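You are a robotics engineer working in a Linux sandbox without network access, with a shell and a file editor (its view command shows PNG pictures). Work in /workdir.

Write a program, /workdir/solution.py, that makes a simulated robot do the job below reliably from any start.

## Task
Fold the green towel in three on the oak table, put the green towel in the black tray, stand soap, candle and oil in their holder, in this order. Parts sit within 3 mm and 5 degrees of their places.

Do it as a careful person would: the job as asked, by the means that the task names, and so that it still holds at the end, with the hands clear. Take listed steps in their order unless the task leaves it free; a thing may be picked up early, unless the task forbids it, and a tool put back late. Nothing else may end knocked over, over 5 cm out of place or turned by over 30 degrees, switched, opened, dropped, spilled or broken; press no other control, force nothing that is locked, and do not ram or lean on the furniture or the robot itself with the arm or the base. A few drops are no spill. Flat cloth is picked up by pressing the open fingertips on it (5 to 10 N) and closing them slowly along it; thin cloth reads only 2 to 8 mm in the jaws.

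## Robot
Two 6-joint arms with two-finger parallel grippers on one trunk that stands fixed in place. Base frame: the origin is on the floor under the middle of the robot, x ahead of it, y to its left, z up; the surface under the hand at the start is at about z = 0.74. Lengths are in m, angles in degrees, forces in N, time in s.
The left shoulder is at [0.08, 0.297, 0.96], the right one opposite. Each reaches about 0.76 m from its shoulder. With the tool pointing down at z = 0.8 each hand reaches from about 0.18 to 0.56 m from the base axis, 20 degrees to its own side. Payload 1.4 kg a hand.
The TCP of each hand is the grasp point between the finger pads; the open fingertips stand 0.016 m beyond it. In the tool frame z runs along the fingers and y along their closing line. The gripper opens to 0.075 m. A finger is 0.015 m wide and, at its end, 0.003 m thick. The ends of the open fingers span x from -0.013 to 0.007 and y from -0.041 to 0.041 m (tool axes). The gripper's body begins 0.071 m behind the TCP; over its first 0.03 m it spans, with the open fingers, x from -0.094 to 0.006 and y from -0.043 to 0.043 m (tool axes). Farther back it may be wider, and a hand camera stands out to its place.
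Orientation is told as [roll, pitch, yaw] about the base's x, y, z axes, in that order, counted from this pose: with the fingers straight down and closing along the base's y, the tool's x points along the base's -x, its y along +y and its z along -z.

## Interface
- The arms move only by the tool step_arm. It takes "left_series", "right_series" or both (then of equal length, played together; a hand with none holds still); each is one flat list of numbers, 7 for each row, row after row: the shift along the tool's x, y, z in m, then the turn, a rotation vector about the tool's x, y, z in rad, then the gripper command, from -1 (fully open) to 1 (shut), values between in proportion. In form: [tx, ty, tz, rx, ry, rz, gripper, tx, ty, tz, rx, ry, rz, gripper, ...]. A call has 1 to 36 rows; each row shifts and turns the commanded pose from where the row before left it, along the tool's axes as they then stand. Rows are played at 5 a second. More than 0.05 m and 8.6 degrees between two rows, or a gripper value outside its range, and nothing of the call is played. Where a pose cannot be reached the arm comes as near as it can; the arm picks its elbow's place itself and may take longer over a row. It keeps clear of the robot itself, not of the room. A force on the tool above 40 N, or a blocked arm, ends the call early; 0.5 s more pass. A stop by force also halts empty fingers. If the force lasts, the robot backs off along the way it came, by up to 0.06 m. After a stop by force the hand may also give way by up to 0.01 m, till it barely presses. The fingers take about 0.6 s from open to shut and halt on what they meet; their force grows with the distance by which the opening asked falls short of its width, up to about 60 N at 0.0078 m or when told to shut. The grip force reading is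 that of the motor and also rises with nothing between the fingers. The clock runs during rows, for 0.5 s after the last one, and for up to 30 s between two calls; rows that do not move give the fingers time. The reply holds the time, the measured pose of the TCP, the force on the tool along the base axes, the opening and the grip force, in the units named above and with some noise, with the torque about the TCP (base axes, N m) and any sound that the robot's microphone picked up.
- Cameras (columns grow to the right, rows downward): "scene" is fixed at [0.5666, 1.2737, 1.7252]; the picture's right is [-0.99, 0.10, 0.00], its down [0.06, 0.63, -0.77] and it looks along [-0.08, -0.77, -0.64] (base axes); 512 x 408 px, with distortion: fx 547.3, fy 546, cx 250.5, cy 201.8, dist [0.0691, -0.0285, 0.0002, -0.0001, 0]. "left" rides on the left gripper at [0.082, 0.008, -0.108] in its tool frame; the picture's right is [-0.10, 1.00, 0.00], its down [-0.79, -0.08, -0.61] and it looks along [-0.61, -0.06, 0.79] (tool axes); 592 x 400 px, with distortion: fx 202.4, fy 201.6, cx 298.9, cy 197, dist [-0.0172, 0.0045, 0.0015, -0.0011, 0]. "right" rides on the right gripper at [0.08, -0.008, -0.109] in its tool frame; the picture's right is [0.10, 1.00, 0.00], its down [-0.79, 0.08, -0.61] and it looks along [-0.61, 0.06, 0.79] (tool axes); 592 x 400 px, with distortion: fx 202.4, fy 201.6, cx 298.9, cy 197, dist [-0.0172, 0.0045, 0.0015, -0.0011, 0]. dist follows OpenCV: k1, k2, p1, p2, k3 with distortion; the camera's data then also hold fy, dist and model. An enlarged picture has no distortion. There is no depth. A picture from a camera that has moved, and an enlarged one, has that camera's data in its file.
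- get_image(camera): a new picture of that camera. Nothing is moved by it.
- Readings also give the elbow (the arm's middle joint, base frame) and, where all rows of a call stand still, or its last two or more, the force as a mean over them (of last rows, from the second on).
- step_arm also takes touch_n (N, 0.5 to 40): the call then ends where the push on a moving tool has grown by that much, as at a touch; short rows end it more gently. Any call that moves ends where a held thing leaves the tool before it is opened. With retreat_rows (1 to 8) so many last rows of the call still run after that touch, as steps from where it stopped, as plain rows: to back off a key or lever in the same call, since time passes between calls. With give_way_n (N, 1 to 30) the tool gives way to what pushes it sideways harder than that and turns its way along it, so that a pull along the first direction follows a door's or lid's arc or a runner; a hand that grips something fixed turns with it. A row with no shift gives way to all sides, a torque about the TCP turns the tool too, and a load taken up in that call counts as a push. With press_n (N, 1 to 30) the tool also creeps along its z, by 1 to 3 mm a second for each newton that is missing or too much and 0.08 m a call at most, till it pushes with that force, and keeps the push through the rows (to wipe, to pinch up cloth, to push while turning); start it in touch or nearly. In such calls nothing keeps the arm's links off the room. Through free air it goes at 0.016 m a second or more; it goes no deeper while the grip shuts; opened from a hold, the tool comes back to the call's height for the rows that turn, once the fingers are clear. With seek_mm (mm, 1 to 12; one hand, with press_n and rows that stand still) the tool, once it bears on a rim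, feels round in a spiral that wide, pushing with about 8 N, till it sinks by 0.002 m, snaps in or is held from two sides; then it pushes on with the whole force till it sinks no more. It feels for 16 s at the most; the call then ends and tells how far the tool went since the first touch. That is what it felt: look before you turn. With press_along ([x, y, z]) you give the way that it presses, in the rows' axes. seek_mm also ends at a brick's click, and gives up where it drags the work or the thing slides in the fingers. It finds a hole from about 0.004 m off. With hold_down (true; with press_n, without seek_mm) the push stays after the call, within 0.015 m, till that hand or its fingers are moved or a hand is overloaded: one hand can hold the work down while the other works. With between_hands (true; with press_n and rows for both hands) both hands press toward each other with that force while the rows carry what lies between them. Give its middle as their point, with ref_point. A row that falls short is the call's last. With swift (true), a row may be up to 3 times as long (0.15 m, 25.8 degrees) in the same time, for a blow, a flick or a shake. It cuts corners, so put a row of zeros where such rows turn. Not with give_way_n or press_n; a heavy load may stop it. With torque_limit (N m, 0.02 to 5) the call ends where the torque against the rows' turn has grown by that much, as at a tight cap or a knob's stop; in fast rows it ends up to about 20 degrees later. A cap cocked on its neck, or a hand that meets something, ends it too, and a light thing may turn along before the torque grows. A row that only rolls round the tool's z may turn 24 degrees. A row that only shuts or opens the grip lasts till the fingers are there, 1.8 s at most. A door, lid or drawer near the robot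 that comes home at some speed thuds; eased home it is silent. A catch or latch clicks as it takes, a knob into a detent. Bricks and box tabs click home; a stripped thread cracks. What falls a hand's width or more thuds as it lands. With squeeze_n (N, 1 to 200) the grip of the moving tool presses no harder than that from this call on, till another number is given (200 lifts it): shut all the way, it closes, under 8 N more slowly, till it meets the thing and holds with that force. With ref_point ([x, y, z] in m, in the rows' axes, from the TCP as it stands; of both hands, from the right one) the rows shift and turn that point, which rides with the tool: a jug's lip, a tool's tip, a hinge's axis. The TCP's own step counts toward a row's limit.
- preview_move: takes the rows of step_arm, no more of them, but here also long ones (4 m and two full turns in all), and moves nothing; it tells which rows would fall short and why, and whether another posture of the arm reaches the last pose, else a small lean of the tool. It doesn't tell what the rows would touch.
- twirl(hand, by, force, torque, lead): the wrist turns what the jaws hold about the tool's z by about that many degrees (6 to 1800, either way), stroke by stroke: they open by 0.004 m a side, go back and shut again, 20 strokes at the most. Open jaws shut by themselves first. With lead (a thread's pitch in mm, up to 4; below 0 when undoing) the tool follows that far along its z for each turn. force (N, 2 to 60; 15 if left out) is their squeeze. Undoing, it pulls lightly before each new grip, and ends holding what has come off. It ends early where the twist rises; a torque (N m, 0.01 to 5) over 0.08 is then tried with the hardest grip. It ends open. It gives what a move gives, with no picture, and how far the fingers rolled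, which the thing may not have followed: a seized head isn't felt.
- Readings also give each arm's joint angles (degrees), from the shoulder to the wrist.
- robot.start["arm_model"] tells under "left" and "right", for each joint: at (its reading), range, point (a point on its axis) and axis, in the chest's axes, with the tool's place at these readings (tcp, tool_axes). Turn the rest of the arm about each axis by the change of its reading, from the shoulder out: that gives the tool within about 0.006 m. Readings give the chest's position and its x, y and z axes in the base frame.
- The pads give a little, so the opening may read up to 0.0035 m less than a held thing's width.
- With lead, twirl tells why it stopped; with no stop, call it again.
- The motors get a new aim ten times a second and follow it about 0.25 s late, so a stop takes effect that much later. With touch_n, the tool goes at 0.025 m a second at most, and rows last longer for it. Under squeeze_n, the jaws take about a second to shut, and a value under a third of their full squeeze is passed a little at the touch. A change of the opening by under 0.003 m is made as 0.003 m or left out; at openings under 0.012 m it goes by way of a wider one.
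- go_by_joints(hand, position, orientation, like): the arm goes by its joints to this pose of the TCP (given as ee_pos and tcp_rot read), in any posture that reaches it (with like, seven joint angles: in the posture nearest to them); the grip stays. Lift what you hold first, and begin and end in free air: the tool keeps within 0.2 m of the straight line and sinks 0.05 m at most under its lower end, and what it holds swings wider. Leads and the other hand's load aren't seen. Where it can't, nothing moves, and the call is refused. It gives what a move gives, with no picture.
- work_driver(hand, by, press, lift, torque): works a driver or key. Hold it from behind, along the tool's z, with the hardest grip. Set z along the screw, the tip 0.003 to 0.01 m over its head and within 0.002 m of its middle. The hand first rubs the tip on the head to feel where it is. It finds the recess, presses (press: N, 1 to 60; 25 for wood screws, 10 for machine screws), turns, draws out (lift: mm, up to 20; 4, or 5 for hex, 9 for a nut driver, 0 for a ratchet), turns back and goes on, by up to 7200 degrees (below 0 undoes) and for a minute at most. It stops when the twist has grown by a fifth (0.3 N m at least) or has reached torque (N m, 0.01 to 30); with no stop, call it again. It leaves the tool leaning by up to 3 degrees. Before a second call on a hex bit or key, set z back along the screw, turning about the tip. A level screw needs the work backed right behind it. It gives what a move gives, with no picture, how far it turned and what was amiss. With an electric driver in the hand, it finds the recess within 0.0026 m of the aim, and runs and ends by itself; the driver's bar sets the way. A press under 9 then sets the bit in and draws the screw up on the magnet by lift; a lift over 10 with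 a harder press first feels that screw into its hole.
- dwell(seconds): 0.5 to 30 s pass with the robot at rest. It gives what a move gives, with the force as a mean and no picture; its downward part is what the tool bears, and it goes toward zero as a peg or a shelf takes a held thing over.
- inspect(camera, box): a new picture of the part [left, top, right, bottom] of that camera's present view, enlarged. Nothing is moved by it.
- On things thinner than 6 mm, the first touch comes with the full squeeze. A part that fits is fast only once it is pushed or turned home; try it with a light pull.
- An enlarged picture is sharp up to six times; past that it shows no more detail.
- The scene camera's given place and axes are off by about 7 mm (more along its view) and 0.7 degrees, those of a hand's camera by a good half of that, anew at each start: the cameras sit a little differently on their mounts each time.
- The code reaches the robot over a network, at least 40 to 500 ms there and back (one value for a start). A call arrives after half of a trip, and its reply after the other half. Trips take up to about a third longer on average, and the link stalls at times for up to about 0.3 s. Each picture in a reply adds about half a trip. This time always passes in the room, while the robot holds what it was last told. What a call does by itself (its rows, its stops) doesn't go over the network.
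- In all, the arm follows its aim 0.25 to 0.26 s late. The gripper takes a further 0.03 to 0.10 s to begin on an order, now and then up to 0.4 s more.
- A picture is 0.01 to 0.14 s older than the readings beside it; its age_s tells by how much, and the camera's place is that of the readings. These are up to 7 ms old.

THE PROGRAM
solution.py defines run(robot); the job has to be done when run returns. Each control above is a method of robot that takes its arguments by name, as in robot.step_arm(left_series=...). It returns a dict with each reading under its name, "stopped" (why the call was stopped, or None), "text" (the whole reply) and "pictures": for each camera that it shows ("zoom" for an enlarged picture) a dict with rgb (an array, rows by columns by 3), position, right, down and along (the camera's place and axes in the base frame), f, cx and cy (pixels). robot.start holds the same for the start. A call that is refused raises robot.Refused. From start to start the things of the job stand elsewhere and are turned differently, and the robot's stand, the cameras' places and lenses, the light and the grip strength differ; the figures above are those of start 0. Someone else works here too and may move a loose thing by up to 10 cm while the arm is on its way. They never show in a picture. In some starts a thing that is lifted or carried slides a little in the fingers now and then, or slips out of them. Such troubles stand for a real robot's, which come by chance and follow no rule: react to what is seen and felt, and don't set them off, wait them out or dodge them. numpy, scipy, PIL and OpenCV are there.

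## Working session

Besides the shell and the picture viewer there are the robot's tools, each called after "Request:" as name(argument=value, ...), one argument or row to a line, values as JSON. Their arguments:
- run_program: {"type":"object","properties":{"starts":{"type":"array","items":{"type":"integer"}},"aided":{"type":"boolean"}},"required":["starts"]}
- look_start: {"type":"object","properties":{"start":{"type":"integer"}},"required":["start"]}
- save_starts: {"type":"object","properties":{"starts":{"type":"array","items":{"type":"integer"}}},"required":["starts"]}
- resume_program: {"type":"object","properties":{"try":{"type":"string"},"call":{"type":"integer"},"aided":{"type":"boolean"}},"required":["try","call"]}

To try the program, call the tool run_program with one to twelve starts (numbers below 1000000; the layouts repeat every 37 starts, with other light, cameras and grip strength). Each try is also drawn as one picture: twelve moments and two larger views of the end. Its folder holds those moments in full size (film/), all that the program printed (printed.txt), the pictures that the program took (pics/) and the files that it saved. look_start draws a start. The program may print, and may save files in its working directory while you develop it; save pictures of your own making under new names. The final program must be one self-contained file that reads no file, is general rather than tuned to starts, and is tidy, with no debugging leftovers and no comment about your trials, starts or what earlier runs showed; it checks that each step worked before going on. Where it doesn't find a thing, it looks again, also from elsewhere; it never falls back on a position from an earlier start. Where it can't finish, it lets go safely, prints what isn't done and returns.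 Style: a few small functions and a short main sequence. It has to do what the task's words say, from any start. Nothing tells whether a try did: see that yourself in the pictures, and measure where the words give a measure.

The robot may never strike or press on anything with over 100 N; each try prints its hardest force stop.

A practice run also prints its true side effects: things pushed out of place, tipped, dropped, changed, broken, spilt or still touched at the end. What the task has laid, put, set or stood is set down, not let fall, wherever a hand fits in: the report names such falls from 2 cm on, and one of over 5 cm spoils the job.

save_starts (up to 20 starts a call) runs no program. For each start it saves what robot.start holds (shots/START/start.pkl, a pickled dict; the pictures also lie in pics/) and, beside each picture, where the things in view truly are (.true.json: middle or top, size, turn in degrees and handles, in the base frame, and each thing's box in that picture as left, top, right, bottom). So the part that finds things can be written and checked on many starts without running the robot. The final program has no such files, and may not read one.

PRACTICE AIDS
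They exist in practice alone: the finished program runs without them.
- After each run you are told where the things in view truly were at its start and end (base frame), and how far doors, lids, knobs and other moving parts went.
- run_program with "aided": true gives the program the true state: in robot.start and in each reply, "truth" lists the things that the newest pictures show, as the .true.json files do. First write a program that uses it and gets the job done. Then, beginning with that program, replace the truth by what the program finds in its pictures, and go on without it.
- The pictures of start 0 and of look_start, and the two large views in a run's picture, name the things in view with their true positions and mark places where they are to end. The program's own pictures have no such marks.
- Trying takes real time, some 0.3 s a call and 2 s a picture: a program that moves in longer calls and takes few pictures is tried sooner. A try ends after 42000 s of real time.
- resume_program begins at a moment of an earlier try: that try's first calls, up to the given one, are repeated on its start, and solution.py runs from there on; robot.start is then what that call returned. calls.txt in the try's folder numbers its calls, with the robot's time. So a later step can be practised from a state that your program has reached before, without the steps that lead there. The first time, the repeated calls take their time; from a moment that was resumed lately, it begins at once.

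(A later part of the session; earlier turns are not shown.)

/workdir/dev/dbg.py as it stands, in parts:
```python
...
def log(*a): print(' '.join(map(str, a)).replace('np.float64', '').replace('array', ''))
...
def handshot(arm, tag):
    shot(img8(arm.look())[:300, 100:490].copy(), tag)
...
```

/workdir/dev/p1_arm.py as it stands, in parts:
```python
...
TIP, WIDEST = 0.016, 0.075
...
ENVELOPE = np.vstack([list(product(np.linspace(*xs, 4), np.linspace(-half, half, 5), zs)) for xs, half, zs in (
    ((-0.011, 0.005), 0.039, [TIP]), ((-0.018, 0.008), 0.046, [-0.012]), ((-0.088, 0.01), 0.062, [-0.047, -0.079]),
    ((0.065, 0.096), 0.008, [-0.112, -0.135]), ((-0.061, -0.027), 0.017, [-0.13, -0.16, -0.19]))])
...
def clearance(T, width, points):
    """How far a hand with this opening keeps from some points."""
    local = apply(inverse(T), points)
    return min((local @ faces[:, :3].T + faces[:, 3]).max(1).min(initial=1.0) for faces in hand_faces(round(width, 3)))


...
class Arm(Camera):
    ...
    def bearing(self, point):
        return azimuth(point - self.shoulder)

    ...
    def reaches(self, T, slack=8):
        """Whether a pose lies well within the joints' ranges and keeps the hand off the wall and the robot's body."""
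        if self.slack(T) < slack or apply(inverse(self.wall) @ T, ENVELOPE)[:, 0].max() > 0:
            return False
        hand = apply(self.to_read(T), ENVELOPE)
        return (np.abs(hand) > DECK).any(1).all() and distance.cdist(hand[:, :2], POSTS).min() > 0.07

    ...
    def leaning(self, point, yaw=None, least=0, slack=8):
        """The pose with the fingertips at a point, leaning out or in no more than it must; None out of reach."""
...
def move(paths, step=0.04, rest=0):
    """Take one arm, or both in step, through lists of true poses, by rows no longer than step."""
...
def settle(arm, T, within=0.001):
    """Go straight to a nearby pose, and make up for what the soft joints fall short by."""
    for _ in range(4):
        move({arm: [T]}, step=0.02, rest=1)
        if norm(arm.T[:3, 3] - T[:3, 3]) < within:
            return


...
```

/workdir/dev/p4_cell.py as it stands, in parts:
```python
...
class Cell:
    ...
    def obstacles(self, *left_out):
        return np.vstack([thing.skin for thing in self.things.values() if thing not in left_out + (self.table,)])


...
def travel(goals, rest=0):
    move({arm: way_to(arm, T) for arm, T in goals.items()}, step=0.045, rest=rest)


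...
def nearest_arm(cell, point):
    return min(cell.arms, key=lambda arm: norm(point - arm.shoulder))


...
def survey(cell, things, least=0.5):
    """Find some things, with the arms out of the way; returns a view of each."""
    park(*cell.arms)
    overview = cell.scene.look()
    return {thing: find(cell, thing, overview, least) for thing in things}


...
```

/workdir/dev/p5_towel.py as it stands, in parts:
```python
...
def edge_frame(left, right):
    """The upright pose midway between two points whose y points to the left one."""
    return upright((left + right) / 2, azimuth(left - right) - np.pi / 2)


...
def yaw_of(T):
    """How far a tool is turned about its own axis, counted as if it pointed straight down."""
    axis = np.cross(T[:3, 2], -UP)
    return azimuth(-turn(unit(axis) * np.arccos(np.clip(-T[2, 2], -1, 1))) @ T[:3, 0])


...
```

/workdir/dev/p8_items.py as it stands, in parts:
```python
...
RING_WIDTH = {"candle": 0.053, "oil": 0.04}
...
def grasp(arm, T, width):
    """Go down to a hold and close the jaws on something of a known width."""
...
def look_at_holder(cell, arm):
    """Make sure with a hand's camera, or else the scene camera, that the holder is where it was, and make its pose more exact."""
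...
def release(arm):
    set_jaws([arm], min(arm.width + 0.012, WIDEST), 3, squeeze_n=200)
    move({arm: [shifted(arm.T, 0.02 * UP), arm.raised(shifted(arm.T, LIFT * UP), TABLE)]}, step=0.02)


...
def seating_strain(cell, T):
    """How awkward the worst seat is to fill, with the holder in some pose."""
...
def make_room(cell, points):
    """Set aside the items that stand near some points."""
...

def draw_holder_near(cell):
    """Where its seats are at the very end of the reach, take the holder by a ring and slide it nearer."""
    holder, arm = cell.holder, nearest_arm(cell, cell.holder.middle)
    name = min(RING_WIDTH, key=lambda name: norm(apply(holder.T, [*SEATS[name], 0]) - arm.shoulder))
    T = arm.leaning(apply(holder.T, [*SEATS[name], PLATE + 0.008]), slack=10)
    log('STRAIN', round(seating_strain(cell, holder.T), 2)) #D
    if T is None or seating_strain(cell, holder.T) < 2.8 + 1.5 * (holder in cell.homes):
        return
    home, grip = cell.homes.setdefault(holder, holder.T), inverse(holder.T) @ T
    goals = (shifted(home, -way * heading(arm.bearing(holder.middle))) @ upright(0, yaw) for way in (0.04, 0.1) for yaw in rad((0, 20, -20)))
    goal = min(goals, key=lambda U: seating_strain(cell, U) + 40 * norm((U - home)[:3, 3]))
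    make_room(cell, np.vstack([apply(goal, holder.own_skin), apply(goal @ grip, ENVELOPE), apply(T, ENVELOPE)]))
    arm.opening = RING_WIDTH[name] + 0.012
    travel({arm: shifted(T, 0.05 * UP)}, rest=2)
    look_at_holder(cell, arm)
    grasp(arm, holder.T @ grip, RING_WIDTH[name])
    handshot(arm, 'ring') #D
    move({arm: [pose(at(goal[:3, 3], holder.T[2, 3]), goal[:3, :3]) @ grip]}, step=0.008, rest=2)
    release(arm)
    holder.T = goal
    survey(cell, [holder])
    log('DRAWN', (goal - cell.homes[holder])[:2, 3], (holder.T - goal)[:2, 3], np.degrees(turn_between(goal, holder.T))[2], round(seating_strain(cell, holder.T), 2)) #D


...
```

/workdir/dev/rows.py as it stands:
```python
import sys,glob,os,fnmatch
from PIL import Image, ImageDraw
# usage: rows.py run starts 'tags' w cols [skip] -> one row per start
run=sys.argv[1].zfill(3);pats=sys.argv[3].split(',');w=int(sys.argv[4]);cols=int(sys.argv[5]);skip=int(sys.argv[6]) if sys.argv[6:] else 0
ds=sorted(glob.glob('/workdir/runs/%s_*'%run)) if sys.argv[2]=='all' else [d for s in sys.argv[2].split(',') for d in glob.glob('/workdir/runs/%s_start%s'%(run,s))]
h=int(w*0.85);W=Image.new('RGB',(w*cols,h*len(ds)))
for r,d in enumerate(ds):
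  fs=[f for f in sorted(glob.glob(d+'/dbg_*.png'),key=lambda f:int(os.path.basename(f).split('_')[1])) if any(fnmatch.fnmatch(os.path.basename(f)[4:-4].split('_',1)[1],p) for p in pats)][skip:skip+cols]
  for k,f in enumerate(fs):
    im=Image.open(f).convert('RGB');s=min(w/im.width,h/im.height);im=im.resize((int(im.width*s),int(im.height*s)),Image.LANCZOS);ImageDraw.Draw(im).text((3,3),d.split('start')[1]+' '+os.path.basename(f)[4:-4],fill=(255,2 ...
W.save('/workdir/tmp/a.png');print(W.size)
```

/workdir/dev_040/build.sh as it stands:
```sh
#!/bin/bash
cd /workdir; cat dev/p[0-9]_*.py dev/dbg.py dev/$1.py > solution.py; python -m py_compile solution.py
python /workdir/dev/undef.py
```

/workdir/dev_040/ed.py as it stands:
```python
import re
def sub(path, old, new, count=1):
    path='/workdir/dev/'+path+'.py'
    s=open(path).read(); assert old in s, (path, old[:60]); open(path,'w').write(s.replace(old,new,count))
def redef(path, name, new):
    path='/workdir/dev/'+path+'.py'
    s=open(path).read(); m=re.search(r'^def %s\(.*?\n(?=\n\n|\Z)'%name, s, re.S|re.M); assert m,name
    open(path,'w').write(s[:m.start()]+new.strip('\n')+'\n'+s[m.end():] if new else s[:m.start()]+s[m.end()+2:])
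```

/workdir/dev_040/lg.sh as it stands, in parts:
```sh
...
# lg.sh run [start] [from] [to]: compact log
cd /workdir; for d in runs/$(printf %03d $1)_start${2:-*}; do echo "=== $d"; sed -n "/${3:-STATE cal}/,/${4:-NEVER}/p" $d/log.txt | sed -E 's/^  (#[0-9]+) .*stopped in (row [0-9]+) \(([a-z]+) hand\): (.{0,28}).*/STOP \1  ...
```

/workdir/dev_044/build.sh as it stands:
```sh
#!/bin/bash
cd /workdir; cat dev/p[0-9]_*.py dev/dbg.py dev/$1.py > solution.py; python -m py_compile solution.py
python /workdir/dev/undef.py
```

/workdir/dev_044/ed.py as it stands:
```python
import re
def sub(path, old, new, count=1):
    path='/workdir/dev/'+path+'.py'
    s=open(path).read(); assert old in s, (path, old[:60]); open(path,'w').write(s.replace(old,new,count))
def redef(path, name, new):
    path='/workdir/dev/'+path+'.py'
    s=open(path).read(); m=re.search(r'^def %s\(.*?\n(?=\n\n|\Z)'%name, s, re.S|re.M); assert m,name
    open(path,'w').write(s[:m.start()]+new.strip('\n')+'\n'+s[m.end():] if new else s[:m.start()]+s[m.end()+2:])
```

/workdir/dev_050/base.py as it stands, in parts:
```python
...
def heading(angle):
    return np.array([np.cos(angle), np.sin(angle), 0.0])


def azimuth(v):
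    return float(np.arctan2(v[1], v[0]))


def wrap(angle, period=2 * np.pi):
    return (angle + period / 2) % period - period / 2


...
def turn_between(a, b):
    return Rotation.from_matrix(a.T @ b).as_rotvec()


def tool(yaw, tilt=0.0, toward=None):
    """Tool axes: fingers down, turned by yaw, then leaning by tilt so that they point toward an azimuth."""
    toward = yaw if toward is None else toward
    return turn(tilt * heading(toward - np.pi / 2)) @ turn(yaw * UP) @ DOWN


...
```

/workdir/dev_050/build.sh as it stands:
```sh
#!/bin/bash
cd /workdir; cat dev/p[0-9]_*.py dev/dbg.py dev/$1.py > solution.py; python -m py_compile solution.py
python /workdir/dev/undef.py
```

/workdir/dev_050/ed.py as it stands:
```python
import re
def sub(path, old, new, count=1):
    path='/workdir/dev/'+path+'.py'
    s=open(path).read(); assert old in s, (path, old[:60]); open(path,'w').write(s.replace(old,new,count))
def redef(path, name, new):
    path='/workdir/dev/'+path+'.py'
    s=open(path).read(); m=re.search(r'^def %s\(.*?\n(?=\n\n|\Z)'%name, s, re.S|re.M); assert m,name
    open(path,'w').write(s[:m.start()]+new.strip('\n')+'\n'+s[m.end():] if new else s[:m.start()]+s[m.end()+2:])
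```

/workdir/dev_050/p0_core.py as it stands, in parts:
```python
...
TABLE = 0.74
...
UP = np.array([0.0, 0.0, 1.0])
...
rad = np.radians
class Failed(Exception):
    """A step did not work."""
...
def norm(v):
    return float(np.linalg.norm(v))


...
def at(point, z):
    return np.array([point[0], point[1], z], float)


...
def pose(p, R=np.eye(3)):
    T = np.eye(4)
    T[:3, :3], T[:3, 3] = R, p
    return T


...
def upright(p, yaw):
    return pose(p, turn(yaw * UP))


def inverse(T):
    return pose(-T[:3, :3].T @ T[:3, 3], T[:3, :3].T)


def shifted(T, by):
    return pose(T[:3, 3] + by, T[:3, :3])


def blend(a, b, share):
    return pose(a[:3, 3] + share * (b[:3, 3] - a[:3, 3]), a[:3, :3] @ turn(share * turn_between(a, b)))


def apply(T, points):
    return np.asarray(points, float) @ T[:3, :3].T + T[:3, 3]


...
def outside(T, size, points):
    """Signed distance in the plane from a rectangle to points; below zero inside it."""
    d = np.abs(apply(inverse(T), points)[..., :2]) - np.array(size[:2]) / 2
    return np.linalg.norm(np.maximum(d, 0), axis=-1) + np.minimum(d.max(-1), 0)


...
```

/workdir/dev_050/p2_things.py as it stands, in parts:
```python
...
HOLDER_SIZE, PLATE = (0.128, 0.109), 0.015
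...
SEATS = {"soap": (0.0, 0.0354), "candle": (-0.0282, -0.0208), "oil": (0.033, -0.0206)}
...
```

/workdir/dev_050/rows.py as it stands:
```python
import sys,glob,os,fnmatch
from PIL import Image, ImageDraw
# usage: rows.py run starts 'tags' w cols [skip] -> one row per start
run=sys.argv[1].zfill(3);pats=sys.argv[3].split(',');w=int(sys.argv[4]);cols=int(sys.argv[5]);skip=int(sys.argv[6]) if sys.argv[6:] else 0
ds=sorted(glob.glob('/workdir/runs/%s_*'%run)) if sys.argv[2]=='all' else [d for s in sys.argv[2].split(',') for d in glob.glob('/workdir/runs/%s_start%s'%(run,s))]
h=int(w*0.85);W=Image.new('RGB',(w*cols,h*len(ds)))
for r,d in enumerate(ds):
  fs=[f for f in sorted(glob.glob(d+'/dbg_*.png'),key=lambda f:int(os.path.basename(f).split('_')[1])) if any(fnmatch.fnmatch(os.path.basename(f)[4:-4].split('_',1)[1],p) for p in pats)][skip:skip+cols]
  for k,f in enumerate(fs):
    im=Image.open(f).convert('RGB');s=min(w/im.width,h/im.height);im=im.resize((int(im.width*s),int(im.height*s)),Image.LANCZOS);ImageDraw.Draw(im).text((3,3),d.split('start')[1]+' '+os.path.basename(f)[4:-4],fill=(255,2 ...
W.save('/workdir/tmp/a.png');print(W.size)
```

```bash
cd /workdir/dev; python - <<'EOF'
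from ed import *
redef('p8_items','draw_holder_near','''
def handy_pose(cell, arm):
    """Where the holder is best filled: where it stood, unless its seats are at the very end of the reach there."""
    home = cell.homes.get(cell.holder, cell.holder.T)
    log('STRAIN', round(seating_strain(cell, home), 2)) #D
    if seating_strain(cell, home) < 2.8:
        return home
    poses = (shifted(home, -way * heading(arm.bearing(home[:3, 3]))) @ upright(0, yaw) for way in (0.04, 0.13) for yaw in rad((0, 20, -20)))
    return min(poses, key=lambda T: seating_strain(cell, T) + 30 * norm((T - home)[:3, 3]))


def draw_holder_near(cell):
    """Take the holder by a ring and slide it to where it is best filled, if it does not stand there."""
    holder, arm = cell.holder, nearest_arm(cell, cell.holder.middle)
    name = min(RING_WIDTH, key=lambda name: norm(apply(holder.T, [*SEATS[name], 0]) - arm.shoulder))
    T, goal = arm.leaning(apply(holder.T, [*SEATS[name], PLATE + 0.008]), slack=10), handy_pose(cell, arm)
    if T is None or norm((goal - holder.T)[:3, 3]) < 0.02:
        return
    cell.homes.setdefault(holder, holder.T)
    grip = inverse(holder.T) @ T
    make_room(cell, np.vstack([apply(goal, holder.own_skin), apply(goal @ grip, ENVELOPE), apply(T, ENVELOPE)]))
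    arm.opening = RING_WIDTH[name] + 0.012
    travel({arm: shifted(T, 0.05 * UP)}, rest=2)
    look_at_holder(cell, arm)
    grasp(arm, holder.T @ grip, RING_WIDTH[name])
    handshot(arm, 'ring') #D
    move({arm: [pose(at(goal[:3, 3], holder.T[2, 3]), goal[:3, :3]) @ grip]}, step=0.008, rest=2)
    release(arm)
    survey(cell, [holder])
    log('DRAWN', (goal - cell.homes[holder])[:2, 3], (holder.T - goal)[:2, 3], np.degrees(turn_between(goal, holder.T))[2], round(seating_strain(cell, holder.T), 2)) #D
    if norm((goal - holder.T)[:3, 3]) > 0.02:
        raise Failed("the holder has not come along")
''')
redef('p7_fold','shove','''
def pushing_pose(arm, touch, least):
    """A pose with the fingertips level along the y axis of another, leaning outward by at least some degrees."""
    toward = arm.bearing(touch[:3, 3])
    for tilt in rad(range(least, 48, 2)):
        T = pose(at(touch[:3, 3], TABLE + 0.011), tool(toward + wrap(azimuth(touch[:3, 0]) - toward, np.pi), tilt)) @ pose(-TIP * UP)
        if arm.reaches(T):
            return T
    raise Failed("a thing that is to be pushed is out of reach")


def shove(cell, thing, goal, inside=False):
    """Slide a flat thing to a pose with the open fingertips, set against its side or inside its rim."""
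    arm, sign = nearest_arm(cell, thing.middle), 1 if inside else -1
    way = upright(thing.middle, azimuth((goal - thing.T)[:3, 3]))
    rails = (apply(way, [[sign * u, side * WIDEST / 2, 0] for u in np.arange(0, 0.25, 0.002)]) for side in (1, -1))
    touch = edge_frame(*(rail[np.argmax(outside(thing.T, thing.size, rail) > -0.006 * sign)] for rail in rails))
    ends = shifted(touch, -0.022 * way[:3, 0]), goal @ inverse(thing.T) @ touch
    path = [pushing_pose(arm, blend(*ends, share), 40 * bool(thing.load)) for share in np.linspace(0, 1, 8)]
    if min(clearance(T, WIDEST, cell.obstacles(thing, *thing.load)) for T in path) < 0.005:
        raise Failed(f"there is no room to push the {thing.name}")
    arm.opening = WIDEST
    travel({arm: shifted(path[0], 0.03 * UP)})
    settle(arm, path[0], 0.002)
    handshot(arm, 'shove') #D
    move({arm: path}, step=0.008, rest=2)
    handshot(arm, 'shove'); log('SHOVE', thing.name, (goal - thing.T)[:2, 3], [round(np.degrees(np.arccos(-T[2, 2]))) for T in path], round(np.degrees(yaw_of(path[0])))) #D
    back = shifted(arm.T, -0.012 * way[:3, 0])
    move({arm: [back, shifted(back, 0.04 * UP)]}, step=0.015)
    thing.T = goal
''')
EOF
cd ..; dev/build.sh x20
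```

```text
(no output)
```

Request:
run_program(
  starts=[8,82,119,156,193,305],
  aided=true,
)

```text
start 8: the program ran to its end; ended at 823 s after 407 calls; force stops 0; side effects: none; picture: runs/054_start8/film.png
truly, at the start (base frame, m): green towel middle [0.514, -0.101, 0.768], its own corners [[0.476, 0.019, 0.748], [0.55, -0.053, 0.743], [0.563, -0.238, 0.743], [0.589, -0.06, 0.743]], 19% lying open; oak table top [0.534, -0.152, 0.74], turned 45.0 degrees; guest tray top [0.209, -0.346, 0.745], turned -117.0 degrees; stone holder middle [0.771, 0.251, 0.755], turned 135.0 degrees; guest soap middle [0.642, 0.251, 0.77], turned 148.0 degrees; votive candle middle [0.506, 0.114, 0.767], turned -49.0 degrees; bath oil middle [0.453, 0.194, 0.782], turned 94.0 degrees; black tray middle [0.209, -0.346, 0.751], turned -117.0 degrees
truly, at the end (base frame, m): green towel middle [0.229, -0.361, 0.755], its own corners [[0.153, -0.227, 0.759], [0.388, -0.399, 0.748], [0.314, -0.515, 0.762], [0.069, -0.355, 0.768]], 36% lying open; oak table top [0.534, -0.152, 0.74], turned 45.0 degrees; guest tray top [0.223, -0.353, 0.745], turned -118.0 degrees; stone holder middle [0.76, 0.253, 0.755], turned 134.0 degrees; guest soap middle [0.735, 0.228, 0.786], turned 134.0 degrees; votive candle middle [0.794, 0.247, 0.783], turned -18.0 degrees; bath oil middle [0.752, 0.292, 0.798], turned 125.0 degrees; black tray middle [0.223, -0.353, 0.751], turned -118.0 degrees

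start 82: the program ran to its end; ended at 719 s after 417 calls; force stops 0; side effects: none; picture: runs/054_start82/film.png
truly, at the start (base frame, m): green towel middle [0.514, -0.101, 0.768], its own corners [[0.476, 0.019, 0.748], [0.55, -0.053, 0.743], [0.563, -0.238, 0.743], [0.589, -0.06, 0.743]], 19% lying open; oak table top [0.534, -0.152, 0.74], turned 45.0 degrees; guest tray top [0.209, -0.346, 0.745], turned -117.0 degrees; stone holder middle [0.771, 0.251, 0.755], turned 135.0 degrees; guest soap middle [0.642, 0.251, 0.77], turned 148.0 degrees; votive candle middle [0.506, 0.114, 0.767], turned -49.0 degrees; bath oil middle [0.453, 0.194, 0.782], turned 94.0 degrees; black tray middle [0.209, -0.346, 0.751], turned -117.0 degrees
truly, at the end (base frame, m): green towel middle [0.216, -0.362, 0.755], its own corners [[0.112, -0.245, 0.759], [0.372, -0.371, 0.759], [0.346, -0.486, 0.759], [0.067, -0.389, 0.77]], 37% lying open; oak table top [0.534, -0.152, 0.74], turned 45.0 degrees; guest tray top [0.22, -0.358, 0.745], turned -117.0 degrees; stone holder middle [0.649, 0.261, 0.755], turned 122.0 degrees; guest soap middle [0.619, 0.242, 0.786], turned 122.0 degrees; votive candle middle [0.682, 0.249, 0.783], turned -73.0 degrees; bath oil middle [0.649, 0.301, 0.798], turned 113.0 degrees; black tray middle [0.22, -0.358, 0.751], turned -117.0 degrees

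start 119: the program ran to its end; ended at 0 s after 0 calls; force stops 0; side effects: none; picture: runs/054_start119/film.png
truly, at the start (base frame, m): green towel middle [0.514, -0.101, 0.768], its own corners [[0.476, 0.019, 0.748], [0.55, -0.053, 0.743], [0.563, -0.238, 0.743], [0.589, -0.06, 0.743]], 19% lying open; oak table top [0.534, -0.152, 0.74], turned 45.0 degrees; guest tray top [0.209, -0.346, 0.745], turned -117.0 degrees; stone holder middle [0.771, 0.251, 0.755], turned 135.0 degrees; guest soap middle [0.642, 0.251, 0.77], turned 148.0 degrees; votive candle middle [0.506, 0.114, 0.767], turned -49.0 degrees; bath oil middle [0.453, 0.194, 0.782], turned 94.0 degrees; black tray middle [0.209, -0.346, 0.751], turned -117.0 degrees
truly, at the end (base frame, m): green towel middle [0.514, -0.101, 0.768], its own corners [[0.476, 0.019, 0.748], [0.55, -0.053, 0.743], [0.563, -0.238, 0.743], [0.589, -0.06, 0.743]], 19% lying open; oak table top [0.534, -0.152, 0.74], turned 45.0 degrees; guest tray top [0.209, -0.346, 0.745], turned -117.0 degrees; stone holder middle [0.771, 0.251, 0.755], turned 135.0 degrees; guest soap middle [0.642, 0.251, 0.77], turned 148.0 degrees; votive candle middle [0.506, 0.114, 0.767], turned -49.0 degrees; bath oil middle [0.453, 0.194, 0.782], turned 94.0 degrees; black tray middle [0.209, -0.346, 0.751], turned -117.0 degrees
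EXC

start 156: the program ran to its end; ended at 772 s after 393 calls; force stops 0; side effects: none; picture: runs/054_start156/film.png
truly, at the start (base frame, m): green towel middle [0.514, -0.101, 0.768], its own corners [[0.476, 0.019, 0.748], [0.55, -0.053, 0.743], [0.563, -0.238, 0.743], [0.589, -0.06, 0.743]], 19% lying open; oak table top [0.534, -0.152, 0.74], turned 45.0 degrees; guest tray top [0.209, -0.346, 0.745], turned -117.0 degrees; stone holder middle [0.771, 0.251, 0.755], turned 135.0 degrees; guest soap middle [0.642, 0.251, 0.77], turned 148.0 degrees; votive candle middle [0.506, 0.114, 0.767], turned -49.0 degrees; bath oil middle [0.453, 0.194, 0.782], turned 94.0 degrees; black tray middle [0.209, -0.346, 0.751], turned -117.0 degrees
truly, at the end (base frame, m): green towel middle [0.215, -0.359, 0.756], its own corners [[0.132, -0.229, 0.757], [0.374, -0.388, 0.762], [0.319, -0.496, 0.771], [0.058, -0.364, 0.771]], 35% lying open; oak table top [0.534, -0.152, 0.74], turned 45.0 degrees; guest tray top [0.224, -0.353, 0.745], turned -118.0 degrees; stone holder middle [0.764, 0.257, 0.755], turned 136.0 degrees; guest soap middle [0.74, 0.232, 0.786], turned 136.0 degrees; votive candle middle [0.799, 0.252, 0.783], turned -103.0 degrees; bath oil middle [0.756, 0.295, 0.798], turned 121.0 degrees; black tray middle [0.224, -0.353, 0.751], turned -118.0 degrees

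start 193: the program ran to its end; ended at 651 s after 376 calls; force stops 0; side effects: none; picture: runs/054_start193/film.png
truly, at the start (base frame, m): green towel middle [0.514, -0.101, 0.768], its own corners [[0.476, 0.019, 0.748], [0.55, -0.053, 0.743], [0.563, -0.238, 0.743], [0.589, -0.06, 0.743]], 19% lying open; oak table top [0.534, -0.152, 0.74], turned 45.0 degrees; guest tray top [0.209, -0.346, 0.745], turned -117.0 degrees; stone holder middle [0.771, 0.251, 0.755], turned 135.0 degrees; guest soap middle [0.642, 0.251, 0.77], turned 148.0 degrees; votive candle middle [0.506, 0.114, 0.767], turned -49.0 degrees; bath oil middle [0.453, 0.194, 0.782], turned 94.0 degrees; black tray middle [0.209, -0.346, 0.751], turned -117.0 degrees
truly, at the end (base frame, m): green towel middle [0.218, -0.36, 0.755], its own corners [[0.127, -0.24, 0.758], [0.373, -0.381, 0.766], [0.339, -0.488, 0.765], [0.066, -0.378, 0.769]], 37% lying open; oak table top [0.534, -0.152, 0.74], turned 45.0 degrees; guest tray top [0.225, -0.357, 0.745], turned -117.0 degrees; stone holder middle [0.752, 0.257, 0.755], turned 135.0 degrees; guest soap middle [0.727, 0.232, 0.786], turned 135.0 degrees; votive candle middle [0.786, 0.252, 0.783], turned 21.0 degrees; bath oil middle [0.743, 0.295, 0.798], turned 124.0 degrees; black tray middle [0.225, -0.357, 0.751], turned -117.0 degrees

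start 305: the program ran to its end; ended at 418 s after 249 calls; force stops 0; side effects: none; picture: runs/054_start305/film.png
truly, at the start (base frame, m): green towel middle [0.592, -0.071, 0.766], its own corners [[0.498, 0.009, 0.746], [0.585, -0.013, 0.743], [0.704, -0.171, 0.744], [0.615, -0.008, 0.743]], 20% lying open; oak table top [0.635, -0.08, 0.74], turned 90.0 degrees; guest tray top [0.53, -0.383, 0.745], turned -73.0 degrees; stone holder middle [0.739, 0.379, 0.755], turned -12.0 degrees; guest soap middle [0.537, 0.248, 0.77], turned 114.0 degrees; votive candle middle [0.373, 0.225, 0.767], turned -132.0 degrees; bath oil middle [0.512, 0.148, 0.782], turned -179.0 degrees; black tray middle [0.53, -0.383, 0.751], turned -73.0 degrees; black pebble middle [0.46, 0.781, 0.748], turned -93.0 degrees
truly, at the end (base frame, m): green towel middle [0.527, -0.37, 0.755], its own corners [[0.682, -0.351, 0.752], [0.415, -0.482, 0.76], [0.389, -0.324, 0.776], [0.679, -0.283, 0.765]], 36% lying open; oak table top [0.635, -0.08, 0.74], turned 90.0 degrees; guest tray top [0.53, -0.383, 0.745], turned -73.0 degrees; stone holder middle [0.713, 0.367, 0.755], turned 1.0 degrees; guest soap middle [0.713, 0.402, 0.786], turned -179.0 degrees; votive candle middle [0.687, 0.346, 0.783], turned -43.0 degrees; bath oil middle [0.746, 0.347, 0.798], turned -121.0 degrees
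```

```bash
cd /workdir; tail -4 runs/054_start119/log.txt; for s in 8 82 156 193; do echo == $s; grep -E '^(FAILED|DRAWN|PLAN|SHOVE h|Trace|.*Error|STATE filled)|#.*(force on|blocked|leant)' runs/054_start$s/log.txt | sed -E 's/stopped in row ([0-9]+).*\[\[/row \1 [[/; s/a move was stopped.*one/STOP/' | cut -c1-170 | uniq; done
```

```text
    cell = quick_cell(robot)
  File "solution.py", line 2384, in quick_cell
    d = pickle.load(open(f, 'rb'))
_pickle.UnpicklingError: pickle data was truncated
== 8
DRAWN [-1.2  0.8  0.   0. ] [ 0.339 -0.419  0.751]
FAILED STOP ['do_item', 'draw_holder_near', 'move']
DRAWN [-0.13   0.011] [0.019 0.001] 17.442674698776752 2.18
PLAN soap left tilt 45 0.018 2.25
PLAN candle left tilt 45 0.046 4.17
FAILED the candle has slid in the fingers ['do_item', 'stand_in_holder']
PLAN candle left tilt 45 0.046 4.25
FAILED the candle is not where it was ['do_item', 'stand_in_holder', 'pick']
PLAN candle left tilt 45 0.046 4.15
PLAN oil left tilt 35 0.033 2.54
STATE filled call 379
SHOVE holder [ 0.109 -0.011] [40, 40, 40, 40, 40, 40, 40, 44] 3
== 82
DRAWN [ 3.8 -0.1  0.  -0. ] [ 0.337 -0.416  0.751]
DRAWN [-0.13  0.01] [0.022 0.002] 22.088249526428122 2.42
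FAILED the holder has not come along ['do_item', 'draw_holder_near']
DRAWN [-0.13  0.01] [0.007 0.001] 6.597292794531828 1.63
PLAN soap left tilt 45 0.018 2.39
PLAN candle left tilt 45 0.046 3.41
FAILED the candle has slid in the fingers ['do_item', 'stand_in_holder']
PLAN candle left tilt 45 0.046 3.14
FAILED the candle has slid in the fingers ['do_item', 'stand_in_holder']
PLAN candle left tilt 45 0.046 3.19
PLAN oil left tilt 35 0.033 2.29
STATE filled call 389
FAILED a thing that is to be pushed is out of reach ['put_back', 'shove', 'pushing_pose']
== 156
DRAWN [ 1.6 -1.1  0.  -0. ] [ 0.341 -0.421  0.751]
DRAWN [-0.13   0.011] [0.023 0.002] 22.388581988948946 2.48
FAILED the holder has not come along ['do_item', 'draw_holder_near']
DRAWN [-0.13   0.011] [0.012 0.001] 9.553766679486811 1.82
PLAN soap left tilt 45 0.018 2.26
PLAN candle left tilt 45 0.046 3.41
FAILED STOP ['do_item', 'stand_in_holder', 'bring', 'move']
FAILED the candle is out of reach ['do_item', 'stand_in_holder', 'prepare_transfer', 'set_aside']
PLAN candle left tilt 45 0.046 3.37
PLAN oil left tilt 35 0.033 2.44
STATE filled call 367
SHOVE holder [ 0.117 -0.012] [40, 40, 40, 40, 40, 40, 40, 46] 8
== 193
DRAWN [-2.9 -1.6  0.   0. ] [ 0.341 -0.425  0.751]
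DRAWN [-0.13  0.01] [0.019 0.004] 19.294127680787735 2.3
PLAN soap left tilt 45 0.018 2.24
PLAN candle left tilt 45 0.046 4.33
FAILED the candle has slid in the fingers ['do_item', 'stand_in_holder']
PLAN candle left tilt 45 0.046 4.4
PLAN oil left tilt 35 0.033 2.59
STATE filled call 350
SHOVE holder [ 0.11  -0.015] [40, 40, 40, 40, 40, 40, 40, 44] -1
```

```bash
cd /workdir; for s in 8 82 156 193; do echo == $s; sed -n '/PLAN candle/,/PLAN oil/p' runs/054_start$s/log.txt | grep -E -B3 '^(load|FAILED a move)' | grep -v -E '^(Troub|--)' | cut -c1-90; grep '^examine candle' runs/054_start$s/log.txt; done;  python dev/rows.py 054 8,82,193 held 330 4 1
```

```text
== 8
  #268 t=565/999 L2 [0.553 0.214 0.789] w71.0 F[0 0 2]    
  #269 t=568/1001 L3 [0.553 0.213 0.789] w44.8 F[-1  1  1] {'squeeze_n': 30}   
  #271 t=572/1005 L16 [0.686 0.248 0.845] w44.8 F[-4  0 -2]    
load 0.66 -5
  #328 t=678/1094 L2 [0.522 0.282 0.789] w70.7 F[ 0 -1  1]    
  #329 t=681/1096 L3 [0.522 0.282 0.789] w45.1 F[2 0 0] {'squeeze_n': 30}   
  #331 t=685/1100 L14 [0.688 0.253 0.848] w45.1 F[2 0 0]    
load 0.89 0
examine candle 1.34 [0. 0. 1.] [0.5 1.  0.5 0. ]
examine candle 1.34 [0. 0. 1.] [-0.   0.8  0.5  0. ]
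examine candle 1.35 [0. 0. 1.] [0.8 0.8 0.5 0. ]
== 82
  #262 t=475/840 L2 [0.554 0.214 0.789] w71.0 F[-2 -1  0]    
  #263 t=478/842 L3 [0.554 0.213 0.789] w45.1 F[-3  0  0] {'squeeze_n': 30}   
  #265 t=482/847 L17 [0.674 0.244 0.847] w45.1 F[ 3 -1  0]    
load 0.51 -10
  #299 t=540/902 L2 [0.557 0.197 0.79 ] w71.0 F[-5  4  1]    
  #300 t=543/904 L3 [0.557 0.197 0.79 ] w45.1 F[ 3 -2  1] {'squeeze_n': 30}   
  #302 t=546/909 L14 [0.676 0.244 0.845] w45.1 F[ 0 -1  0]    
load 0.5 -12
  #335 t=602/960 L2 [0.559 0.198 0.791] w71.0 F[0 1 1]    
  #336 t=604/962 L3 [0.56  0.198 0.789] w45.1 F[0 0 1] {'squeeze_n': 30}   
  #338 t=608/966 L13 [0.674 0.244 0.847] w45.1 F[0 0 0]    
load 0.47 0
examine candle 1.34 [0. 0. 1.] [-0.3  0.7  0.5  0. ]
examine candle 1.34 [0. 0. 1.] [0.3 0.6 0.5 0. ]
examine candle 1.34 [0. 0. 1.] [-0.3  0.7  0.5  0. ]
== 156
  #260 t=504/890 L3 [0.555 0.209 0.787] w45.1 F[0 1 1] {'squeeze_n': 30}   
  #262 t=508/894 L17 [0.638 0.236 0.893] w15.4 F[-2  0 -1]  stopped in row 10 (left hand):
FAILED a move was stopped: stopped in row 10 (left hand): the held thing left the tool; th
  #320 t=644/1089 L2 [0.437 0.09  0.79 ] w70.8 F[0 0 1]    
  #321 t=646/1091 L3 [0.436 0.089 0.789] w44.9 F[0 0 0] {'squeeze_n': 30}   
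  #323 t=651/1097 L18 [0.682 0.247 0.842] w44.9 F[-1  1  0]    
load 0.56 1
examine candle 1.35 [0. 0. 1.] [0.8 1.  0.5 0. ]
examine candle 1.3 [0.82 0.57 0.  ] [0.6 0.9 0.  0. ]
examine candle 1.31 [-0.82 -0.57  0.  ] [0.4 0.6 0.  0. ]
== 193
  #275 t=495/887 L2 [0.555 0.213 0.786] w71.1 F[-2  0  1]    
  #276 t=497/889 L3 [0.555 0.213 0.786] w45.1 F[-2  0  2] {'squeeze_n': 30}   
  #278 t=502/894 L17 [0.691 0.259 0.839] w45.1 F[-6  1  0]    
load 0.7 -6
  #311 t=555/944 L2 [0.558 0.213 0.786] w71.1 F[-2  1  0]    
  #312 t=557/946 L3 [0.558 0.213 0.785] w45.1 F[-2  0  1] {'squeeze_n': 30}   
  #314 t=561/951 L15 [0.692 0.258 0.843] w45.1 F[-5  1  0]    
load 0.8 -1
examine candle 1.35 [0. 0. 1.] [ 0.4 -0.3  0.5  0. ]
(1320, 840)
```

View /workdir/tmp/a.png

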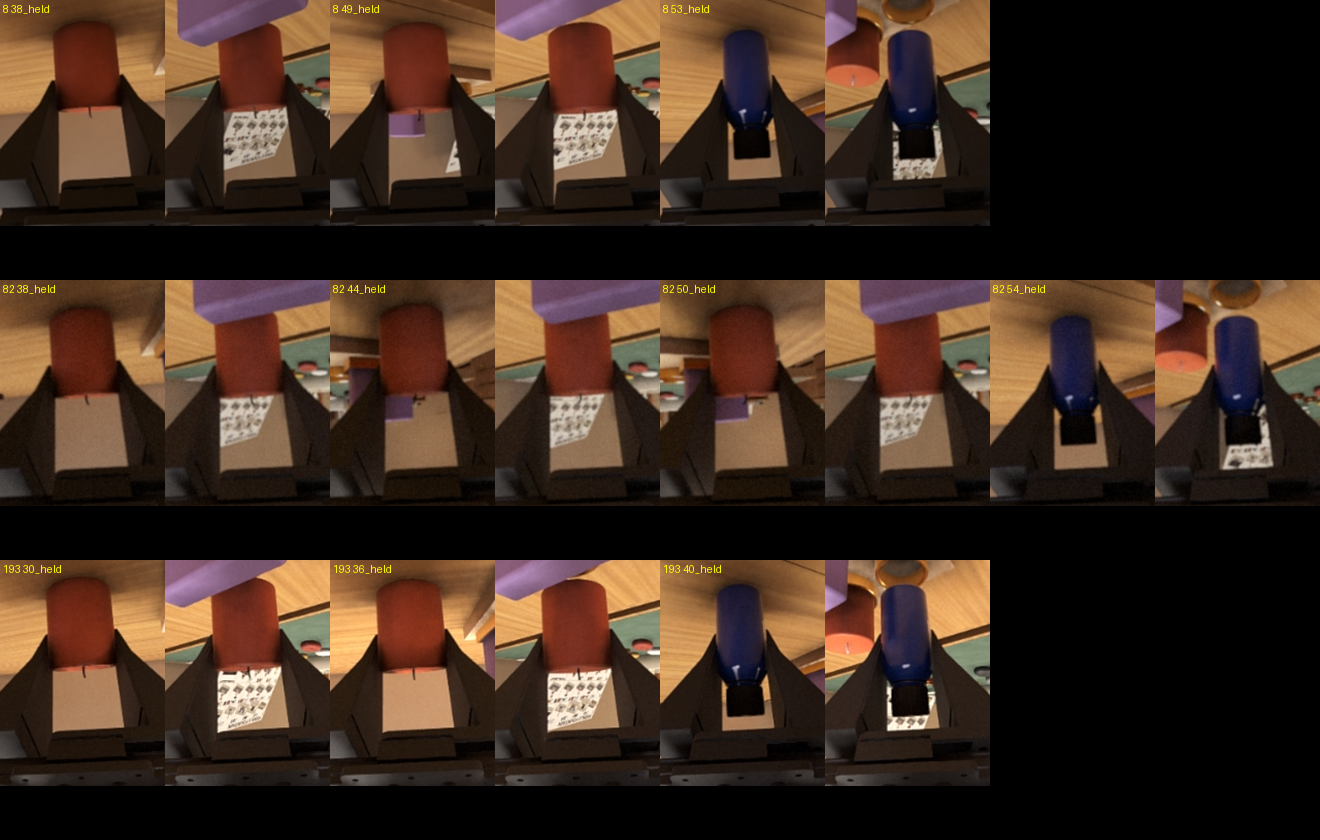

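```bash
cd /workdir; python - <<'EOF'
import cv2,glob,numpy as np
fs=sorted(glob.glob('runs/054_start156/dbg_*_examine.png'))
print(len(fs))
pl=sorted(glob.glob('runs/054_start156/dbg_*_placed.png'))
sel=[fs[6],fs[7],fs[10],pl[1]]
cv2.imwrite('tmp/a.png',np.hstack([cv2.resize(cv2.imread(f),None,fx=300/cv2.imread(f).shape[0],fy=300/cv2.imread(f).shape[0])[:300,30:360] for f in sel]))
EOF
grep -n "class View" -A75 dev/p0_core.py
```

```text
14
165:class View:
166-    """A picture with its camera model and the colour classes of its pixels."""
167-
168-    def __init__(self, picture, gains=1.0):
169-        self.rgb = (picture["rgb"] * (np.ones(3) * gains / 255)).astype(np.float32)
170-        self.size = np.array(self.rgb.shape[1::-1])
171-        self.stated = self.T = pose_of_picture(picture)
172-        self.f = np.array([picture["f"], picture.get("fy", picture["f"])], float)
173-        self.c = np.array([picture["cx"], picture["cy"]], float)
174-        self.dist = np.array(picture.get("dist", np.zeros(5)), float)
175-        self.hidden = np.zeros(self.rgb.shape[:2], bool)
176-
177-    def pixels(self, points, T=None):
178-        local = apply(inverse(self.T if T is None else T), points)
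179-        x, y = np.moveaxis(local[..., :2] / np.maximum(local[..., 2:], 1e-3), -1, 0)
180-        k1, k2, p1, p2, k3 = self.dist
181-        r2 = np.minimum(x * x + y * y, 4.0)
182-        gain = 1 + r2 * (k1 + r2 * (k2 + r2 * k3))
183-        near = r2 < 4.0
184-        u = x * gain + near * (2 * p1 * x * y + p2 * (r2 + 2 * x * x))
185-        v = y * gain + near * (2 * p2 * x * y + p1 * (r2 + 2 * y * y))
186-        return np.stack([u, v], -1) * self.f + self.c
187-
188-    def rays(self, pixels):
189-        plain = (np.asarray(pixels, float) - self.c) / self.f
190-        flat = cv2.undistortPoints(plain.reshape(-1, 1, 2), np.eye(3), self.dist).reshape(plain.shape)
191-        return np.concatenate([flat, np.ones_like(flat[..., :1])], -1) @ self.T[:3, :3].T
192-
193-    def on_plane(self, pixels, z=TABLE):
194-        rays = self.rays(pixels)
195-        return self.T[:3, 3] + rays * (z - self.T[2, 3]) / np.minimum(rays[..., 2:], -1e-3)
196-
197-    def shows(self, pixels, border=0):
198-        return np.all((pixels >= border) & (pixels <= self.size - 1 - border), axis=-1)
199-
200-    def scale(self, point):
201-        """Pixels per metre at a point."""
202-        return self.f[0] / max(apply(inverse(self.T), point)[2], 0.02)
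203-
204-    def cover(self, points, border=0):
205-        """The pixels covered by the convex hull of some points, with a border so many pixels wide."""
206-        image = np.zeros(self.size[::-1], np.uint8)
207-        loop = cv2.convexHull(np.clip(self.pixels(points), -1e4, 1e4).round().astype(np.int32))
208-        cv2.fillConvexPoly(image, loop, 1)
209-        cv2.polylines(image, [loop], True, 1, int(np.clip(2 * border, 1, 250)))
210-        return image > 0
211-
212-    @cached_property
213-    def smooth(self):
214-        return cv2.split(cv2.GaussianBlur(self.rgb, (0, 0), 0.7))
215-
216-    @cached_property
217-    def hsv(self):
218-        return cv2.split(cv2.cvtColor(cv2.merge(self.smooth), cv2.COLOR_RGB2HSV))
219-
220-    def mask(self, colour):
221-        h, s, v = self.hsv
222-        return {"wood": lambda: (h > 26) & (h < 40) & (s > 0.49) & (s < 0.75) & (v > 0.3),
223-                "bare": lambda: (h > 22) & (h < 42) & (s > 0.46) & (v > 0.2),
224-                "black": lambda: (v < 0.2) | ((s < 0.4) & (v < 0.62) & ((h < 50) | (s < 0.15))),
225-                "towel": lambda: (h > 38) & (h < 170) & (np.log(cv2.merge(self.smooth) + 0.02) @ [-0.62, 1, -0.38] > 0.06),
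226-                "hem": lambda: (h > 20) & (h < 70) & (s > 0.1) & (s < 0.46) & (v > 0.3),
227-                "soap": lambda: (h > 265) & (h < 358) & (s > 0.12) & (s < 0.55) & (v > 0.2),
228-                "candle": lambda: ((h < 21) | (h > 355)) & (s > 0.58) & (v > 0.25),
229-                "oil": lambda: (h > 205) & (h < 262) & (s > 0.35) & (v > 0.12)}[colour]()
230-
231-    def contrast(self, name):
232-        """An image in which the named thing is brighter than what lies round it; what is hidden is left out."""
233-        r, g, b = self.smooth
234-        image = {"table": lambda: r - b, "tray": lambda: b - r, "holder": lambda: b, "stone": lambda: b / (g + 0.1),
235-                 "soap": lambda: np.clip(3 * (b - g) / (r + g + b + 0.1), -0.15, 0.12),
236-                 "candle": lambda: np.clip((r - 1.5 * g) / (r + g + 0.1), -0.03, 0.2),
237-                 "oil": lambda: np.clip((b - 0.42 * r) / (r + b + 0.04) + np.maximum(0.5 - r / np.median(r), 0), -0.03, 0.35),
238-                 }[name]()
239-        return np.where(self.hidden, np.nan, image)
240-
```

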